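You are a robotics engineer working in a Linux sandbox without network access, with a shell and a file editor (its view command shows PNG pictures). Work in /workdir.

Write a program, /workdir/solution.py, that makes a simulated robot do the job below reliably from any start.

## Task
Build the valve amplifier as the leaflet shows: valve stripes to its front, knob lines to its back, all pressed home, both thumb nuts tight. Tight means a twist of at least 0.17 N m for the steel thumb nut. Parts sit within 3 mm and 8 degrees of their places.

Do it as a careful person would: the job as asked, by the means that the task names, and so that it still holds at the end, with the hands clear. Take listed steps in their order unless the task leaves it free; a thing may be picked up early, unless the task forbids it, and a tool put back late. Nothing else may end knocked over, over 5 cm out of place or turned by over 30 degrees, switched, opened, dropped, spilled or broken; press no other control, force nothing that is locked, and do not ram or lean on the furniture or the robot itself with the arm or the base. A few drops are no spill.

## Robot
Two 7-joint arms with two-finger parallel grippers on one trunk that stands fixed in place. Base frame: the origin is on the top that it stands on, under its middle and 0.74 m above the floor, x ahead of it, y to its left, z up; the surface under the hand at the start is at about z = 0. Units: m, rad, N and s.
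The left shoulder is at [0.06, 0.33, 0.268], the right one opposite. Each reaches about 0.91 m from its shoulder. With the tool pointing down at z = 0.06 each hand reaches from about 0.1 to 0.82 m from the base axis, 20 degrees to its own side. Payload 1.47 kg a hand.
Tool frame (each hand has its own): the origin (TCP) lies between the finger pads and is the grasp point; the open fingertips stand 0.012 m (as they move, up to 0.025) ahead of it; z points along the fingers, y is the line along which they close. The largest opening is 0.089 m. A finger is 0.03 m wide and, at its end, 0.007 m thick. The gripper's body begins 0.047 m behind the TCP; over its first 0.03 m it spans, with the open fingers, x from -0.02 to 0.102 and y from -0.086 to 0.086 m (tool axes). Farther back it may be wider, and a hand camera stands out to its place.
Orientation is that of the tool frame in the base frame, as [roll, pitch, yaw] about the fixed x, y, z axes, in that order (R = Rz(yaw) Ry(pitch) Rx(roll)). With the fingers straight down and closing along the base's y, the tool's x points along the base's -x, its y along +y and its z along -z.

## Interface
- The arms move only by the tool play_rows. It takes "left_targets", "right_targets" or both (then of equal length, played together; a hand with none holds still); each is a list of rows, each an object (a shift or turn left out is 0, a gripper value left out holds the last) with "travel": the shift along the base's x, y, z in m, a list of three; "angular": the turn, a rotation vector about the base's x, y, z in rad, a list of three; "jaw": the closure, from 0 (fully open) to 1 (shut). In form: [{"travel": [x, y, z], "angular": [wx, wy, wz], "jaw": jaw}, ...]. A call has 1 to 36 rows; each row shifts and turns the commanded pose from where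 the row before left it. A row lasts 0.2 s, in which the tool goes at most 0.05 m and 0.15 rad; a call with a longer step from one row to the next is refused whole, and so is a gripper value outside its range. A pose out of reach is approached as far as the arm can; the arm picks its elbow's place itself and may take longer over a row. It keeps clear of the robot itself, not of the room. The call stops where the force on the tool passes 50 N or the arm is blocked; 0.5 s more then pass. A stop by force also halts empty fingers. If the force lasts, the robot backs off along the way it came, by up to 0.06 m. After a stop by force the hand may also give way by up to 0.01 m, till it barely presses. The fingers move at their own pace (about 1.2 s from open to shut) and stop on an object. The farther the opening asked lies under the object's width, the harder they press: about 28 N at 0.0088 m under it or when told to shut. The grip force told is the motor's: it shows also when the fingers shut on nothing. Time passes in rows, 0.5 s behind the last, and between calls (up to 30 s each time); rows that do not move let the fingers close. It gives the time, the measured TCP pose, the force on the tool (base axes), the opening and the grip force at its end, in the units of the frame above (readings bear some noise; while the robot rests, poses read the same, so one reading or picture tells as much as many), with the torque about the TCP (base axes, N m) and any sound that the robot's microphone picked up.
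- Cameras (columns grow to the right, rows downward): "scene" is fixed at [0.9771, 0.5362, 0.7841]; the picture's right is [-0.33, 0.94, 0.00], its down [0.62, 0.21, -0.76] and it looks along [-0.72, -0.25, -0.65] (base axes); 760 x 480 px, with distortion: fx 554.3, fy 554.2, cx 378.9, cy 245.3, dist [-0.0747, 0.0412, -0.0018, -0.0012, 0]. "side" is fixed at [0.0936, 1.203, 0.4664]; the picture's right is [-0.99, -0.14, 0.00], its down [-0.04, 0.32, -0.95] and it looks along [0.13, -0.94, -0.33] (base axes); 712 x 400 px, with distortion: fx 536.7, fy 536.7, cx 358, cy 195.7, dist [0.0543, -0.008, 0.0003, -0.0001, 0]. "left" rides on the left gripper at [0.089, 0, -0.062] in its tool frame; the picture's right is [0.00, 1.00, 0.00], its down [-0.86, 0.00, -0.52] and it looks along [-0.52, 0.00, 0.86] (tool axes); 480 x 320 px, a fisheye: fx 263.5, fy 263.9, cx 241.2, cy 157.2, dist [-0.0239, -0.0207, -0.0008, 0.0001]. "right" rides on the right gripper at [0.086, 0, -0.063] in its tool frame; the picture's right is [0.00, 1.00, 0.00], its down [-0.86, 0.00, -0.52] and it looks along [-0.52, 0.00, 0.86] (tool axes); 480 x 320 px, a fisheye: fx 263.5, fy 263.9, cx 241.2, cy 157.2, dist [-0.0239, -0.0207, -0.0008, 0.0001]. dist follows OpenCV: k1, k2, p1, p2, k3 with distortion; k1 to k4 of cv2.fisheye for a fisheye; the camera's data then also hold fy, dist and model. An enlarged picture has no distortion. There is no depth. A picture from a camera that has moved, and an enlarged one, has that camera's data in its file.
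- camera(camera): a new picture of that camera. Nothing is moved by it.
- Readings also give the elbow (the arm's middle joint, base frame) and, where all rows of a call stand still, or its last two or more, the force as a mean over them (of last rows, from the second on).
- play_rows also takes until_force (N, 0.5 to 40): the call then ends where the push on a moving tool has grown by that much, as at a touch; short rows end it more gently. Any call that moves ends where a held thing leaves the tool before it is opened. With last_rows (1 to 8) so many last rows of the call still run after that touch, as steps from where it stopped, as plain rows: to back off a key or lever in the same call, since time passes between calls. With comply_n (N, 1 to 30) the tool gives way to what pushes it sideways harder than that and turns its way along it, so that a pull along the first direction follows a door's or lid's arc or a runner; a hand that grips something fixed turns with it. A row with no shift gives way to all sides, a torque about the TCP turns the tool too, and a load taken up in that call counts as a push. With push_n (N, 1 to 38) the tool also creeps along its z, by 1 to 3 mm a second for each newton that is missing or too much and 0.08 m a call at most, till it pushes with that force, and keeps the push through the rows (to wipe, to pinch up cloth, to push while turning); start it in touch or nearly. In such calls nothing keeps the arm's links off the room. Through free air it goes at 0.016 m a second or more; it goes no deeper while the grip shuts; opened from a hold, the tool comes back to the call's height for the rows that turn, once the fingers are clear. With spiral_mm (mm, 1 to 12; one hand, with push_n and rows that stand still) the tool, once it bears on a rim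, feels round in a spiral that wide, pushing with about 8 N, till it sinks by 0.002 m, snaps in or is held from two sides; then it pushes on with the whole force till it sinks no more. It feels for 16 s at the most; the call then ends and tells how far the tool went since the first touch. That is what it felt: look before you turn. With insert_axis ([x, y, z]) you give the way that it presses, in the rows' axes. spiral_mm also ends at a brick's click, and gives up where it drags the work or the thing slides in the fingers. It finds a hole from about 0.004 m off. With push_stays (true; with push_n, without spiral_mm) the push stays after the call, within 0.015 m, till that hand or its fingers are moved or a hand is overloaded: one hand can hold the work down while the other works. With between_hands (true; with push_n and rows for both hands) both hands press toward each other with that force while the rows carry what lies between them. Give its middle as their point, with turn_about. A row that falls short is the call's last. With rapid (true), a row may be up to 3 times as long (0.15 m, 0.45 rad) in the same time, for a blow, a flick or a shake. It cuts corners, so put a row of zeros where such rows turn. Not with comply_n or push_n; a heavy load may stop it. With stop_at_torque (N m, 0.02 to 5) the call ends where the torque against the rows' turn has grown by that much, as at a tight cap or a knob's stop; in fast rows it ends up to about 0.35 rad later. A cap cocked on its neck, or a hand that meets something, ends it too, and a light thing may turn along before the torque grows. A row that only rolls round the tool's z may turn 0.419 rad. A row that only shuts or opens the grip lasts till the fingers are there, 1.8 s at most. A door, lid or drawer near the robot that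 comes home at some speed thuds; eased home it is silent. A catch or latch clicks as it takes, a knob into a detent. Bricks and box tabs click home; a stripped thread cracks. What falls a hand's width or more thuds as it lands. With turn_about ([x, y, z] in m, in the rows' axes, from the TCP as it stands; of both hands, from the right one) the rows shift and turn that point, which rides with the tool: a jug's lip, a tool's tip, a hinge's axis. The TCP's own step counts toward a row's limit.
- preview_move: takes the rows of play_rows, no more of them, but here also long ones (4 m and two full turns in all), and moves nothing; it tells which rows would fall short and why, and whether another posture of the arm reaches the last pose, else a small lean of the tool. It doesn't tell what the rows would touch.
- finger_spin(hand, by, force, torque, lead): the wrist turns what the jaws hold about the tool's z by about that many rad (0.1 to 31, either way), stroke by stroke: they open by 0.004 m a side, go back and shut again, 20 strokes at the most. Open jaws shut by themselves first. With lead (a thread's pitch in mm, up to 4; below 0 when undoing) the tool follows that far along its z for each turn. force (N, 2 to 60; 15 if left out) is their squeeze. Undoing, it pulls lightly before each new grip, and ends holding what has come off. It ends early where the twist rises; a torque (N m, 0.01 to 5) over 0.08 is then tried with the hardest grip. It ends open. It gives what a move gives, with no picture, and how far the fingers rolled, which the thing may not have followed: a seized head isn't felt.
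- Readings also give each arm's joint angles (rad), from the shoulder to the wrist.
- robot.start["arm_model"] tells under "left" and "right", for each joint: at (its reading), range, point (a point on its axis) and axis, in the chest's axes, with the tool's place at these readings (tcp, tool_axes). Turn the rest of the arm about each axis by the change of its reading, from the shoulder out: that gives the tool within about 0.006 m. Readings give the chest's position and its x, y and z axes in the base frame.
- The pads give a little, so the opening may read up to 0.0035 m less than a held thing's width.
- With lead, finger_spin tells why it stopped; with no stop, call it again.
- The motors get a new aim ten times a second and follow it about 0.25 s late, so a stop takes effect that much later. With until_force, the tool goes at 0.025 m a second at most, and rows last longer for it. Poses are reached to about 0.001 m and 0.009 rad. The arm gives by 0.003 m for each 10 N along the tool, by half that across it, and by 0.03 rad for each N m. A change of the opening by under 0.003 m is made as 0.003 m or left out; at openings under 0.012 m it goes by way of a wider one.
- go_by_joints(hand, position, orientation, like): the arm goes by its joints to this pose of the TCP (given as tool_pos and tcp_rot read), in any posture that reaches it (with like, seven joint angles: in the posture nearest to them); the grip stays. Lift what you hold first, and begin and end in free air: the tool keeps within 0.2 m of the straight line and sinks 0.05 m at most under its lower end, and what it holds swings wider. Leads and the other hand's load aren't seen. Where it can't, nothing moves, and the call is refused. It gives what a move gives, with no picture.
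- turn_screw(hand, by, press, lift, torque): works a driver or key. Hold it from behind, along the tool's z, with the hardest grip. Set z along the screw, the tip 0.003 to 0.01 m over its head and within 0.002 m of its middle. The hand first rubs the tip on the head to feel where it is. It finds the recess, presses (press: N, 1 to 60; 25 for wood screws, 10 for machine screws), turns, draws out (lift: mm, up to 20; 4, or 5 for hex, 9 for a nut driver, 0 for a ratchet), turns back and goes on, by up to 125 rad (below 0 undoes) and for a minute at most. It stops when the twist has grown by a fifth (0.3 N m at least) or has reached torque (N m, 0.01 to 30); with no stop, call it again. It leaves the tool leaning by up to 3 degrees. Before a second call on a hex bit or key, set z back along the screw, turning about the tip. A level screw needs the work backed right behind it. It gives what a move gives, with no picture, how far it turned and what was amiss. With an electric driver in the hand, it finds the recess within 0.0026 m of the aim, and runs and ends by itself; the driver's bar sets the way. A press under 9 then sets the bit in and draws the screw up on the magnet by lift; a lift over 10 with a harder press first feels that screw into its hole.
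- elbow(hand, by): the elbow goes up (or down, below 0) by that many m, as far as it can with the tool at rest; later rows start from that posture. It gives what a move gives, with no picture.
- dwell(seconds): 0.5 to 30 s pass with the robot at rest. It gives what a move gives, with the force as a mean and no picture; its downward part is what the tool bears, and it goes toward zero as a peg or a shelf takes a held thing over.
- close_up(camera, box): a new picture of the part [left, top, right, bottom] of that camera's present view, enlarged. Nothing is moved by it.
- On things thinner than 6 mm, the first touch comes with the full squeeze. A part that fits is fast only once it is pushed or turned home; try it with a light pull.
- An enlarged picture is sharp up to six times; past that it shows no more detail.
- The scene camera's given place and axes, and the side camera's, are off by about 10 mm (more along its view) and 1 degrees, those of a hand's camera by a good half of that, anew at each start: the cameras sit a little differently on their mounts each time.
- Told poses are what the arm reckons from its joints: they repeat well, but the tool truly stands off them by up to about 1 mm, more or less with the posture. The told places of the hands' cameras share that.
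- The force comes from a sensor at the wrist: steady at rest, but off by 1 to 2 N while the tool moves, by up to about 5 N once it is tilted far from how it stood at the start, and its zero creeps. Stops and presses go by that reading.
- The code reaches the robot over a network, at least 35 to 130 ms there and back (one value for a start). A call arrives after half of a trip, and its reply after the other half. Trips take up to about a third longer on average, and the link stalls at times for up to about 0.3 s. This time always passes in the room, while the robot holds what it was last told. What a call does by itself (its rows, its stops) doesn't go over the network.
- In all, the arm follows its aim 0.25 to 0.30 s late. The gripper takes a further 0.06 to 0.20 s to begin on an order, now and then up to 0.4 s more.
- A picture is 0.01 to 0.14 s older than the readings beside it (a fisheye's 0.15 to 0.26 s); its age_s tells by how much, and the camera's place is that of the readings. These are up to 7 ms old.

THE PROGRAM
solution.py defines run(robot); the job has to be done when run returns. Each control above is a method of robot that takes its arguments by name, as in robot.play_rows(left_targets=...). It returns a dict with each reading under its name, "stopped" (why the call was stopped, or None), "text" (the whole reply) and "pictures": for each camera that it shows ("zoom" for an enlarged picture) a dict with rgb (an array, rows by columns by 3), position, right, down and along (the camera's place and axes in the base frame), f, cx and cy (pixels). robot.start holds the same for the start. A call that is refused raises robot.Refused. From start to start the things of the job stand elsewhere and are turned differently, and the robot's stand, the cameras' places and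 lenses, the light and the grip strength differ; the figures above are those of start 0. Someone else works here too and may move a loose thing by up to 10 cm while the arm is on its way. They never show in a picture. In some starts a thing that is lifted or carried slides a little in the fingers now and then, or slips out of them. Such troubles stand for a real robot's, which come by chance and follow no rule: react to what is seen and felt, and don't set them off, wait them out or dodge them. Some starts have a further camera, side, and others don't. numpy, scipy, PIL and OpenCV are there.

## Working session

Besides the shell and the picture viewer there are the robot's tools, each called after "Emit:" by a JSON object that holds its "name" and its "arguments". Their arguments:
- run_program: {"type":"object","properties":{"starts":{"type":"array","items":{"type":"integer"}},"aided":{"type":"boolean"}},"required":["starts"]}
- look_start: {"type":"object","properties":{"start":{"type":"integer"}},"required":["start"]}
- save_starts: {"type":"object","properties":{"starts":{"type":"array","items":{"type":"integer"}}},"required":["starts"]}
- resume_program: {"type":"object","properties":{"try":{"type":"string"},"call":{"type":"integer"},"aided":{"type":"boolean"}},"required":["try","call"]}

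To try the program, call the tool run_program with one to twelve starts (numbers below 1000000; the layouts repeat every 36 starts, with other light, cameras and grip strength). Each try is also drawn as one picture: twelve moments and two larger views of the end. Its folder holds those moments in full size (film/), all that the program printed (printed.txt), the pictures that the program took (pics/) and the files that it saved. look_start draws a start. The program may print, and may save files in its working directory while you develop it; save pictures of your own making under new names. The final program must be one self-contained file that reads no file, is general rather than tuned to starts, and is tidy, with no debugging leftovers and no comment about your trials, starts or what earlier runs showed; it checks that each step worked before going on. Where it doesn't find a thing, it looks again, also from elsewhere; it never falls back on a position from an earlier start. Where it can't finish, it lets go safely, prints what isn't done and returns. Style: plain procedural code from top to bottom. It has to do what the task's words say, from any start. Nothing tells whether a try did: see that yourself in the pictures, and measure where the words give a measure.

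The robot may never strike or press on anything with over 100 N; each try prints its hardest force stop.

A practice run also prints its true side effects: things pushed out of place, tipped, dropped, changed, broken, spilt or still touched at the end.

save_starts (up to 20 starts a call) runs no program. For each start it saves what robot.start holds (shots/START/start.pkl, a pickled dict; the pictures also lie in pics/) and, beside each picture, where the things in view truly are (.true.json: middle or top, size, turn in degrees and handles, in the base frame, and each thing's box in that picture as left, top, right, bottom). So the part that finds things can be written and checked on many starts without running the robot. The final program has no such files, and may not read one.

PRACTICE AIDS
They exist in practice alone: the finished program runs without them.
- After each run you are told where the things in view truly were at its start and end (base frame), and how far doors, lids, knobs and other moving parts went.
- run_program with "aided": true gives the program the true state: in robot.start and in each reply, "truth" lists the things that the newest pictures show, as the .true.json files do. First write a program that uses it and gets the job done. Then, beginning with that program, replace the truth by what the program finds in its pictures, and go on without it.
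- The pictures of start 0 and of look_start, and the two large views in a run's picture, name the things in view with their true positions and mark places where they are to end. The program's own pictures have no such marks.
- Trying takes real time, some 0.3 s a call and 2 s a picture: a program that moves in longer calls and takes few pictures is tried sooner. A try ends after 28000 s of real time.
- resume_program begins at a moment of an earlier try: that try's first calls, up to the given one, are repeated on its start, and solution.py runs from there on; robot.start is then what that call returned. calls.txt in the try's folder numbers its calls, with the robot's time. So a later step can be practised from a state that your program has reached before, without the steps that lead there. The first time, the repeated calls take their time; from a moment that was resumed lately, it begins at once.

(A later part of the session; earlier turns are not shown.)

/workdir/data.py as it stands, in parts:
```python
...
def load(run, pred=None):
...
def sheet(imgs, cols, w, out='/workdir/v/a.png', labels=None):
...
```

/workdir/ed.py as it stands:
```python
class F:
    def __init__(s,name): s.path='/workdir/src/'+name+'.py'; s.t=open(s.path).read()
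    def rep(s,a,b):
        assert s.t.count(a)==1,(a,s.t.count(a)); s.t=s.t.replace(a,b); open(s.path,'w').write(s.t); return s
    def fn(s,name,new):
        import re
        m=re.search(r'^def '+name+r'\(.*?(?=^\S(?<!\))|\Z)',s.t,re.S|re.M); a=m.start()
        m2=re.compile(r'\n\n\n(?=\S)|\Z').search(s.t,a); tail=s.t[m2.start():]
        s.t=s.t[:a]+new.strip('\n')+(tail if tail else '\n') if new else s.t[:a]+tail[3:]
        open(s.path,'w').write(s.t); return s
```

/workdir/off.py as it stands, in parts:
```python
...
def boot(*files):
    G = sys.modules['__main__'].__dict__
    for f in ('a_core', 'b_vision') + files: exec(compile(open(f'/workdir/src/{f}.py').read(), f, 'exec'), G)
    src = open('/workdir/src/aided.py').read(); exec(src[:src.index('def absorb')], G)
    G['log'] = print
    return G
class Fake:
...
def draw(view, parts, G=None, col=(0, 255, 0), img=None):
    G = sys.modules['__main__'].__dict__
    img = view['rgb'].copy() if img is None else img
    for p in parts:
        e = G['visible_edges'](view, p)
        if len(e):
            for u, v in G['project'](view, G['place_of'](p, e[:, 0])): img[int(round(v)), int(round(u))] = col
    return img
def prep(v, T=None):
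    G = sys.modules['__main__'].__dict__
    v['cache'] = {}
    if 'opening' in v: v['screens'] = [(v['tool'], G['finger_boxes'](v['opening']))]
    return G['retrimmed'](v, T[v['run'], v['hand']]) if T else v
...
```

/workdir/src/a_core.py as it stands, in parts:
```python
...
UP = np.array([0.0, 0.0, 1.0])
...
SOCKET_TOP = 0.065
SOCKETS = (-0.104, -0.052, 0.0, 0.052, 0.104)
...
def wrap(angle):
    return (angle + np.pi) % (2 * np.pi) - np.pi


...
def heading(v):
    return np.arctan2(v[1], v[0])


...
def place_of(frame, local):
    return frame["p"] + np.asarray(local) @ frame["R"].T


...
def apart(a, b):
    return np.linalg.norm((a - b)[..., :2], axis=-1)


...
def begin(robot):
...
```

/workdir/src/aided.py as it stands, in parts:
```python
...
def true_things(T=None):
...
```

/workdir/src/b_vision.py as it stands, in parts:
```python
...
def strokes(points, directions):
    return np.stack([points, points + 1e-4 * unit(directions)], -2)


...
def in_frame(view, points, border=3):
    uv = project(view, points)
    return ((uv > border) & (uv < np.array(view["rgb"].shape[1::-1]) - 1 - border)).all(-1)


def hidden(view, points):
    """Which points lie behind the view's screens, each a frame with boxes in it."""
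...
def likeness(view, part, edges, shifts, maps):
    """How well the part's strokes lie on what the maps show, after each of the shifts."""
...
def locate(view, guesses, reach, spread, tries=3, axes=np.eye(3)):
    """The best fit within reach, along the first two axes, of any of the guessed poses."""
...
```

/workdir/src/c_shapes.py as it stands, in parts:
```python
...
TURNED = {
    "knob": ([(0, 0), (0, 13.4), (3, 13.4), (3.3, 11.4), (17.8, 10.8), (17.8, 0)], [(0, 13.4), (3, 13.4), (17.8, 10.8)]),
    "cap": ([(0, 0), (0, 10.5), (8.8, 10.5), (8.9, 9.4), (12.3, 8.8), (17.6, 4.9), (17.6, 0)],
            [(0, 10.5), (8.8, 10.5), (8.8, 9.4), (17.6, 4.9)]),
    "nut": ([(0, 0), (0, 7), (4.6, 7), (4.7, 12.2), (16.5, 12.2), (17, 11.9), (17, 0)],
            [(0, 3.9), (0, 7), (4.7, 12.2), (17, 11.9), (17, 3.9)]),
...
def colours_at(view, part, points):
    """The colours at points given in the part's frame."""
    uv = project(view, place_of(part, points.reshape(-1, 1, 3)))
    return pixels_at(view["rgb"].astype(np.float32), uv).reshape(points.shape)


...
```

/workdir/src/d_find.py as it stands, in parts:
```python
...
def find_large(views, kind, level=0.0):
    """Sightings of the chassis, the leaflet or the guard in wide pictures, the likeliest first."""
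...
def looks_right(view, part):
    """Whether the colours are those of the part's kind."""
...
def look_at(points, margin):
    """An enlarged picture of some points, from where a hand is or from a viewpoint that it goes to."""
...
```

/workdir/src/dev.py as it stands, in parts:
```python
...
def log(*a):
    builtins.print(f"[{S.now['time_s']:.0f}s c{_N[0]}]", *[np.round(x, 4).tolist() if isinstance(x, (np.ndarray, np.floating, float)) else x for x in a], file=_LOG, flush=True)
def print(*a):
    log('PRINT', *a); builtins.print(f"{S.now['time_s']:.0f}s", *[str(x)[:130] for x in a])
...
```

```bash
cd /workdir && cat > r16.py <<'EOF'
from off import *
boot('c_shapes','d_find','e_work')
ims=[];labs=[]
for run in ('021_start111','021_start87'):
    begin(Fake(run)); A=load(run)
    V=[prep(v) for v in A if 'overview' in v['stack'] and v['dist'] is not None][:5]
    F=find_large(V,'chassis'); print(run,[(t['p'].round(3).tolist(),round(np.degrees(heading(t['R'][:,0]))),round(float(t['score']),2)) for t in F[:4]])
    for v in V[1:4]: ims.append(draw(v,F[:1])); labs.append(run[-3:])
    for v in [prep(v) for v in A if 'confirmed' in v['stack']][:3]:
        t=[t for t in true_things(v['truth']) if t['kind']=='chassis']
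        if t:
            f=locate(v,t,.016,[0.004, 0.004, 0.005, 0.01, 0.01, 0.03], 2)
            c=[colours_at(v, f, np.array([[x, y, SOCKET_TOP] for x in SOCKETS])).mean(1) + 1 for y in (-0.0135, 0.0135, 0.025)]
            print(v['call'],f['score'],f['proof'],looks_right(v,f),np.round(c).tolist(),v['at'].round(2))
        ims.append(draw(v,[f]) if t else v['rgb']); labs.append(v['call'])
sheet(ims,3,440,labels=labs)
EOF
python r16.py
```

```text
021_start111 [([0.724, 0.043, 0.002], -105, 0.16), ([0.69, 0.029, 0.002], 84, 0.15), ([0.455, 0.528, 0.003], 81, 0.13), ([0.794, 0.42, 0.003], -104, 0.13)]
26 0.0 0.0 False [[16.0, 68.0, 63.0, 63.0, 63.0], [117.0, 53.0, 65.0, 63.0, 63.0], [121.0, 45.0, 75.0, 63.0, 63.0]] [0.55 0.14 0.39]
27 0.0 0.0 False [[78.0, 86.0, 84.0, 83.0, 83.0], [143.0, 85.0, 86.0, 82.0, 83.0], [146.0, 81.0, 88.0, 75.0, 83.0]] [0.55 0.14 0.39]
29 0.0 0.0 False [[31.0, 45.0, 32.0, 70.0, 73.0], [37.0, 32.0, 65.0, 76.0, 65.0], [45.0, 31.0, 66.0, 79.0, 66.0]] [0.29 0.63 0.39]
021_start87 [([0.342, -0.143, 0.004], -96, 0.31), ([0.764, -0.017, 0.001], 171, 0.16), ([0.788, 0.267, 0.002], -104, 0.14), ([0.719, 0.084, -0.0], 177, 0.13)]
25 0.5844474051397651 0.42375946254272645 False [[25.0, 24.0, 24.0, 45.0, 53.0], [24.0, 23.0, 24.0, 160.0, 165.0], [24.0, 25.0, 23.0, 53.0, 53.0]] [ 0.34 -0.26  0.43]
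```

View /workdir/v/a.png

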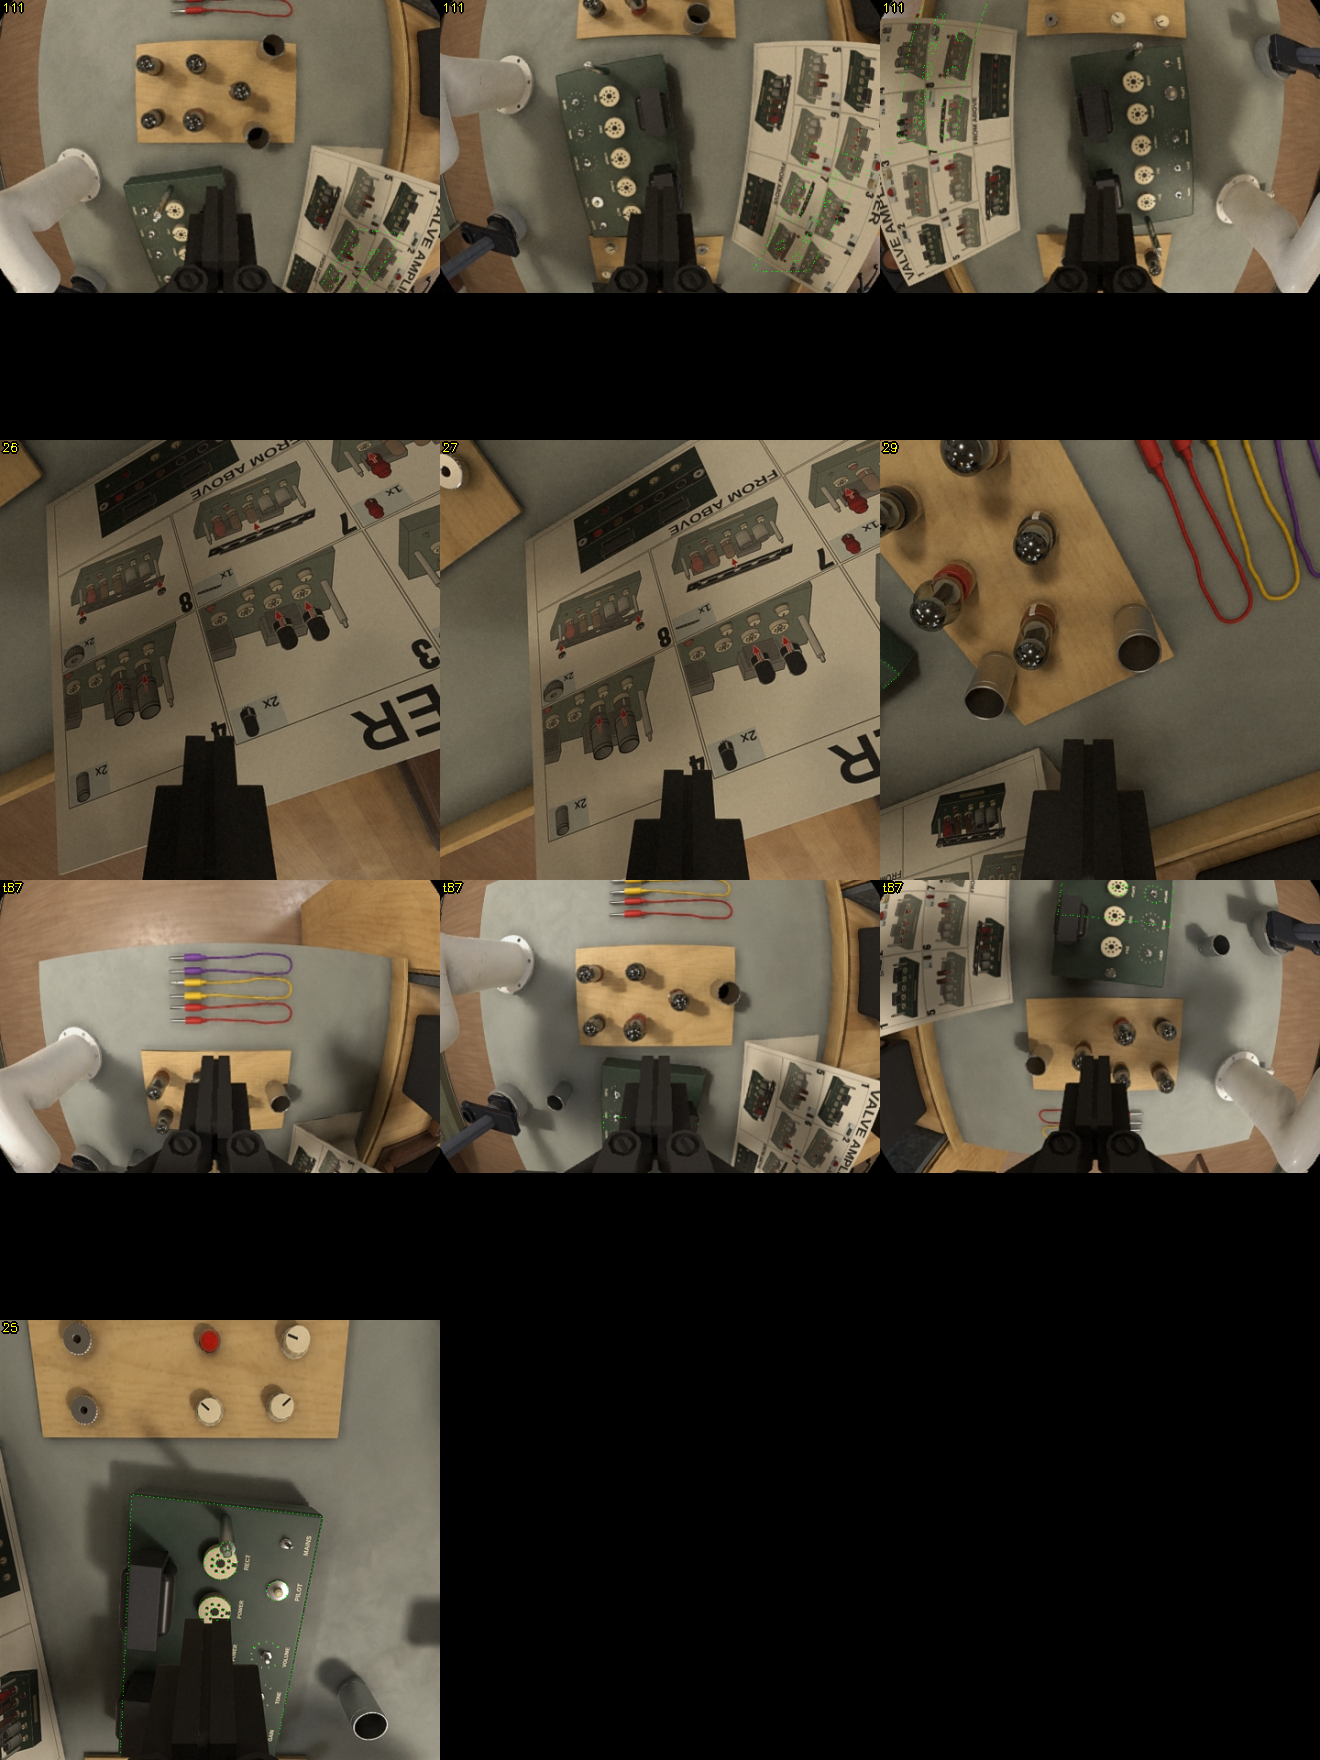

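```bash
cd /workdir && cat > e7.py <<'EOF'
from ed import F
b=F('b_vision')
b.rep('''def novelty_maps(view):''','''def lightness_maps(view):
    """Where the picture is lighter (up to 1) or darker (down to -1) than close by; the same for all directions."""
    cache = view["cache"]
    if "lightness" not in cache:
        grey = np.log(view["rgb"].mean(2, np.float32) + 8)
        contrast = np.tanh(3 * (cv2.GaussianBlur(grey, (0, 0), 3) - cv2.GaussianBlur(grey, (0, 0), 14)))
        cache["lightness"] = np.tile(np.pad(contrast[1:-1, 1:-1], 1), (8, 1, 1))
    return cache["lightness"]


def novelty_maps(view):''')
d=F('d_find')
d.rep('''    if "earlier" in view and part["kind"] in TURNED:''','''    if part["kind"] == "chassis":
        light, dark = (strokes(np.array([[x + dx, y, SOCKET_TOP] for x in SOCKETS for dx, y in spots]), UP)
                       for spots in (((-0.005, 0), (0, 0.005), (0.005, 0)), ((0.026, 0), (-0.026, 0), (0, -0.03))))
        for points, sign in ((light, 0.3), (dark, -0.3)):
            score = score + sign * likeness(view, part, points, shifts, lightness_maps(view))
    elif "earlier" in view and part["kind"] in TURNED:''')
d.rep('''        keyway, rear, deck = (colours_at(view, part, np.array([[x, y, SOCKET_TOP] for x in SOCKETS])).mean(1) + 1
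                              for y in (-0.0135, 0.0135, 0.025))
        return np.median(rear / deck) > 1.3 and np.median(keyway / rear) < 0.85''','''        sockets = np.array([[x, 0, SOCKET_TOP] for x in SOCKETS])
        shown = in_frame(view, place_of(part, sockets), 20) & ~hidden(view, place_of(part, sockets))
        keyway, rear, deck = (colours_at(view, part, sockets + [0, y, 0]).mean(1) + 1 for y in (-0.0135, 0.0135, 0.025))
        return shown.sum() > 1 and np.median((rear / deck)[shown]) > 1.3 and np.median((keyway / rear)[shown]) < 0.85''')
d.rep('''    view = look_at(place_of(guess, [[-0.145, 0, height], [0.145, 0, height]]), 0.04)
''','''    try:
        view = look_at(place_of(guess, [[-0.145, 0, height], [0.145, 0, height]]), 0.04)
    except Setback:
        return None
''')
d.rep('for guess in find_large(views, "chassis")[:3]:','for guess in find_large(views, "chassis")[:5]:')
EOF
python e7.py; cat > r17.py <<'EOF'
from off import *
boot('c_shapes','d_find','e_work')
for run in sys.argv[1:]:
    begin(Fake(run)); A=load(run,lambda d:d['dist'] is not None and d['call']<45 and d['hand']=='left')
    V=[prep(v) for v in A][:5]
    t=[t for v in V for t in true_things(v['truth']) if t['kind']=='chassis'][0]
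    t0=time.time(); F=find_large(V,'chassis')
    print(run,'%.0fs'%(time.time()-t0),[('%.0f/%.0f'%(1000*apart(f['p'],t['p']),np.degrees(wrap(heading(f['R'][:,0])-heading(t['R'][:,0])))),round(float(f['score']),2)) for f in F[:5]])
EOF
export OMP_NUM_THREADS=1 OPENBLAS_NUM_THREADS=1; R=$(ls runs | grep -E '^(015|017|021)_'); (python r17.py $(echo $R | cut -d' ' -f1-15) > v/m1.txt 2>&1) & python r17.py $(echo $R | cut -d' ' -f16-) > v/m2.txt 2>&1; wait; cat v/m1.txt v/m2.txt | tr -d "'"
```

```text
015_start36 10s [(8/0, 0.46), (8/-180, 0.42), (59/-0, 0.36), (45/0, 0.35), (60/-180, 0.31)]
015_start38 10s [(6/0, 0.46), (7/-179, 0.44), (58/0, 0.32), (58/-180, 0.3), (109/-179, 0.25)]
015_start39 10s [(7/-1, 0.48), (7/179, 0.44), (46/179, 0.31), (46/179, 0.3), (98/-0, 0.29)]
015_start42 10s [(6/179, 0.47), (6/180, 0.44), (53/-0, 0.33), (52/180, 0.32), (105/0, 0.29)]
015_start43 10s [(6/0, 0.46), (5/0, 0.46), (48/-180, 0.33), (49/0, 0.3), (100/0, 0.27)]
015_start51 9s [(6/179, 0.43), (48/180, 0.36), (55/179, 0.36), (49/-180, 0.34), (107/-0, 0.3)]
015_start52 9s [(1/0, 0.48), (3/-179, 0.43), (54/1, 0.33), (53/-179, 0.31), (107/0, 0.27)]
015_start55 9s [(4/0, 0.43), (6/0, 0.4), (47/-0, 0.28), (99/180, 0.24), (100/1, 0.24)]
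015_start57 9s [(2/0, 0.45), (1/180, 0.43), (52/-0, 0.32), (53/180, 0.31), (105/-1, 0.27)]
015_start60 8s [(8/179, 0.41), (5/179, 0.4), (59/179, 0.29), (110/180, 0.26), (105/-1, 0.25)]
015_start62 9s [(6/1, 0.44), (12/0, 0.43), (55/1, 0.33), (53/-180, 0.29), (104/-180, 0.26)]
015_start70 8s [(6/-0, 0.45), (5/0, 0.44), (54/-0, 0.3), (55/179, 0.3), (106/0, 0.28)]
017_start72 9s [(2/-0, 0.44), (3/180, 0.41), (52/-1, 0.35), (49/-1, 0.32), (54/180, 0.28)]
017_start74 9s [(4/0, 0.47), (5/-179, 0.42), (55/-180, 0.31), (106/1, 0.29), (107/-180, 0.27)]
017_start75 10s [(4/180, 0.43), (3/180, 0.41), (55/-0, 0.3), (53/-180, 0.29), (107/177, 0.22)]
017_start77 10s [(8/180, 0.42), (59/179, 0.36), (44/179, 0.32), (63/179, 0.3), (96/0, 0.29)]
017_start78 10s [(6/-0, 0.46), (4/-0, 0.44), (49/-0, 0.31), (52/180, 0.3), (102/0, 0.26)]
017_start88 10s [(6/1, 0.48), (3/1, 0.48), (54/1, 0.33), (47/-179, 0.32), (107/0, 0.28)]
021_start106 10s [(6/-0, 0.48), (6/0, 0.45), (57/-0, 0.32), (109/-1, 0.31), (57/180, 0.29)]
021_start111 10s [(1/179, 0.46), (3/-1, 0.44), (54/179, 0.3), (53/179, 0.3), (105/-0, 0.28)]
021_start113 9s [(9/179, 0.44), (49/179, 0.37), (56/-1, 0.36), (108/-0, 0.32), (51/179, 0.29)]
021_start114 9s [(4/-0, 0.48), (5/180, 0.44), (57/-0, 0.33), (55/180, 0.31), (109/0, 0.27)]
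021_start124 9s [(7/0, 0.45), (6/1, 0.44), (47/1, 0.31), (46/-179, 0.31), (99/1, 0.26)]
021_start82 9s [(3/-180, 0.46), (3/0, 0.46), (49/-0, 0.38), (52/-180, 0.3), (103/-0, 0.28)]
021_start85 8s [(11/-180, 0.45), (11/0, 0.45), (46/1, 0.33), (49/-180, 0.3), (101/-180, 0.26)]
021_start87 8s [(5/180, 0.43), (55/180, 0.37), (48/-0, 0.36), (50/-179, 0.35), (107/0, 0.31)]
021_start91 8s [(6/-1, 0.47), (9/-1, 0.44), (50/178, 0.32), (51/179, 0.3), (102/179, 0.28)]
021_start93 10s [(2/-0, 0.44), (6/-180, 0.43), (56/-0, 0.32), (55/180, 0.29), (107/-0, 0.28)]
021_start96 9s [(1/-0, 0.45), (0/-0, 0.44), (53/180, 0.32), (105/180, 0.28), (157/179, 0.23)]
021_start98 9s [(2/1, 0.46), (4/-180, 0.43), (52/0, 0.33), (51/180, 0.3), (103/179, 0.25)]
```

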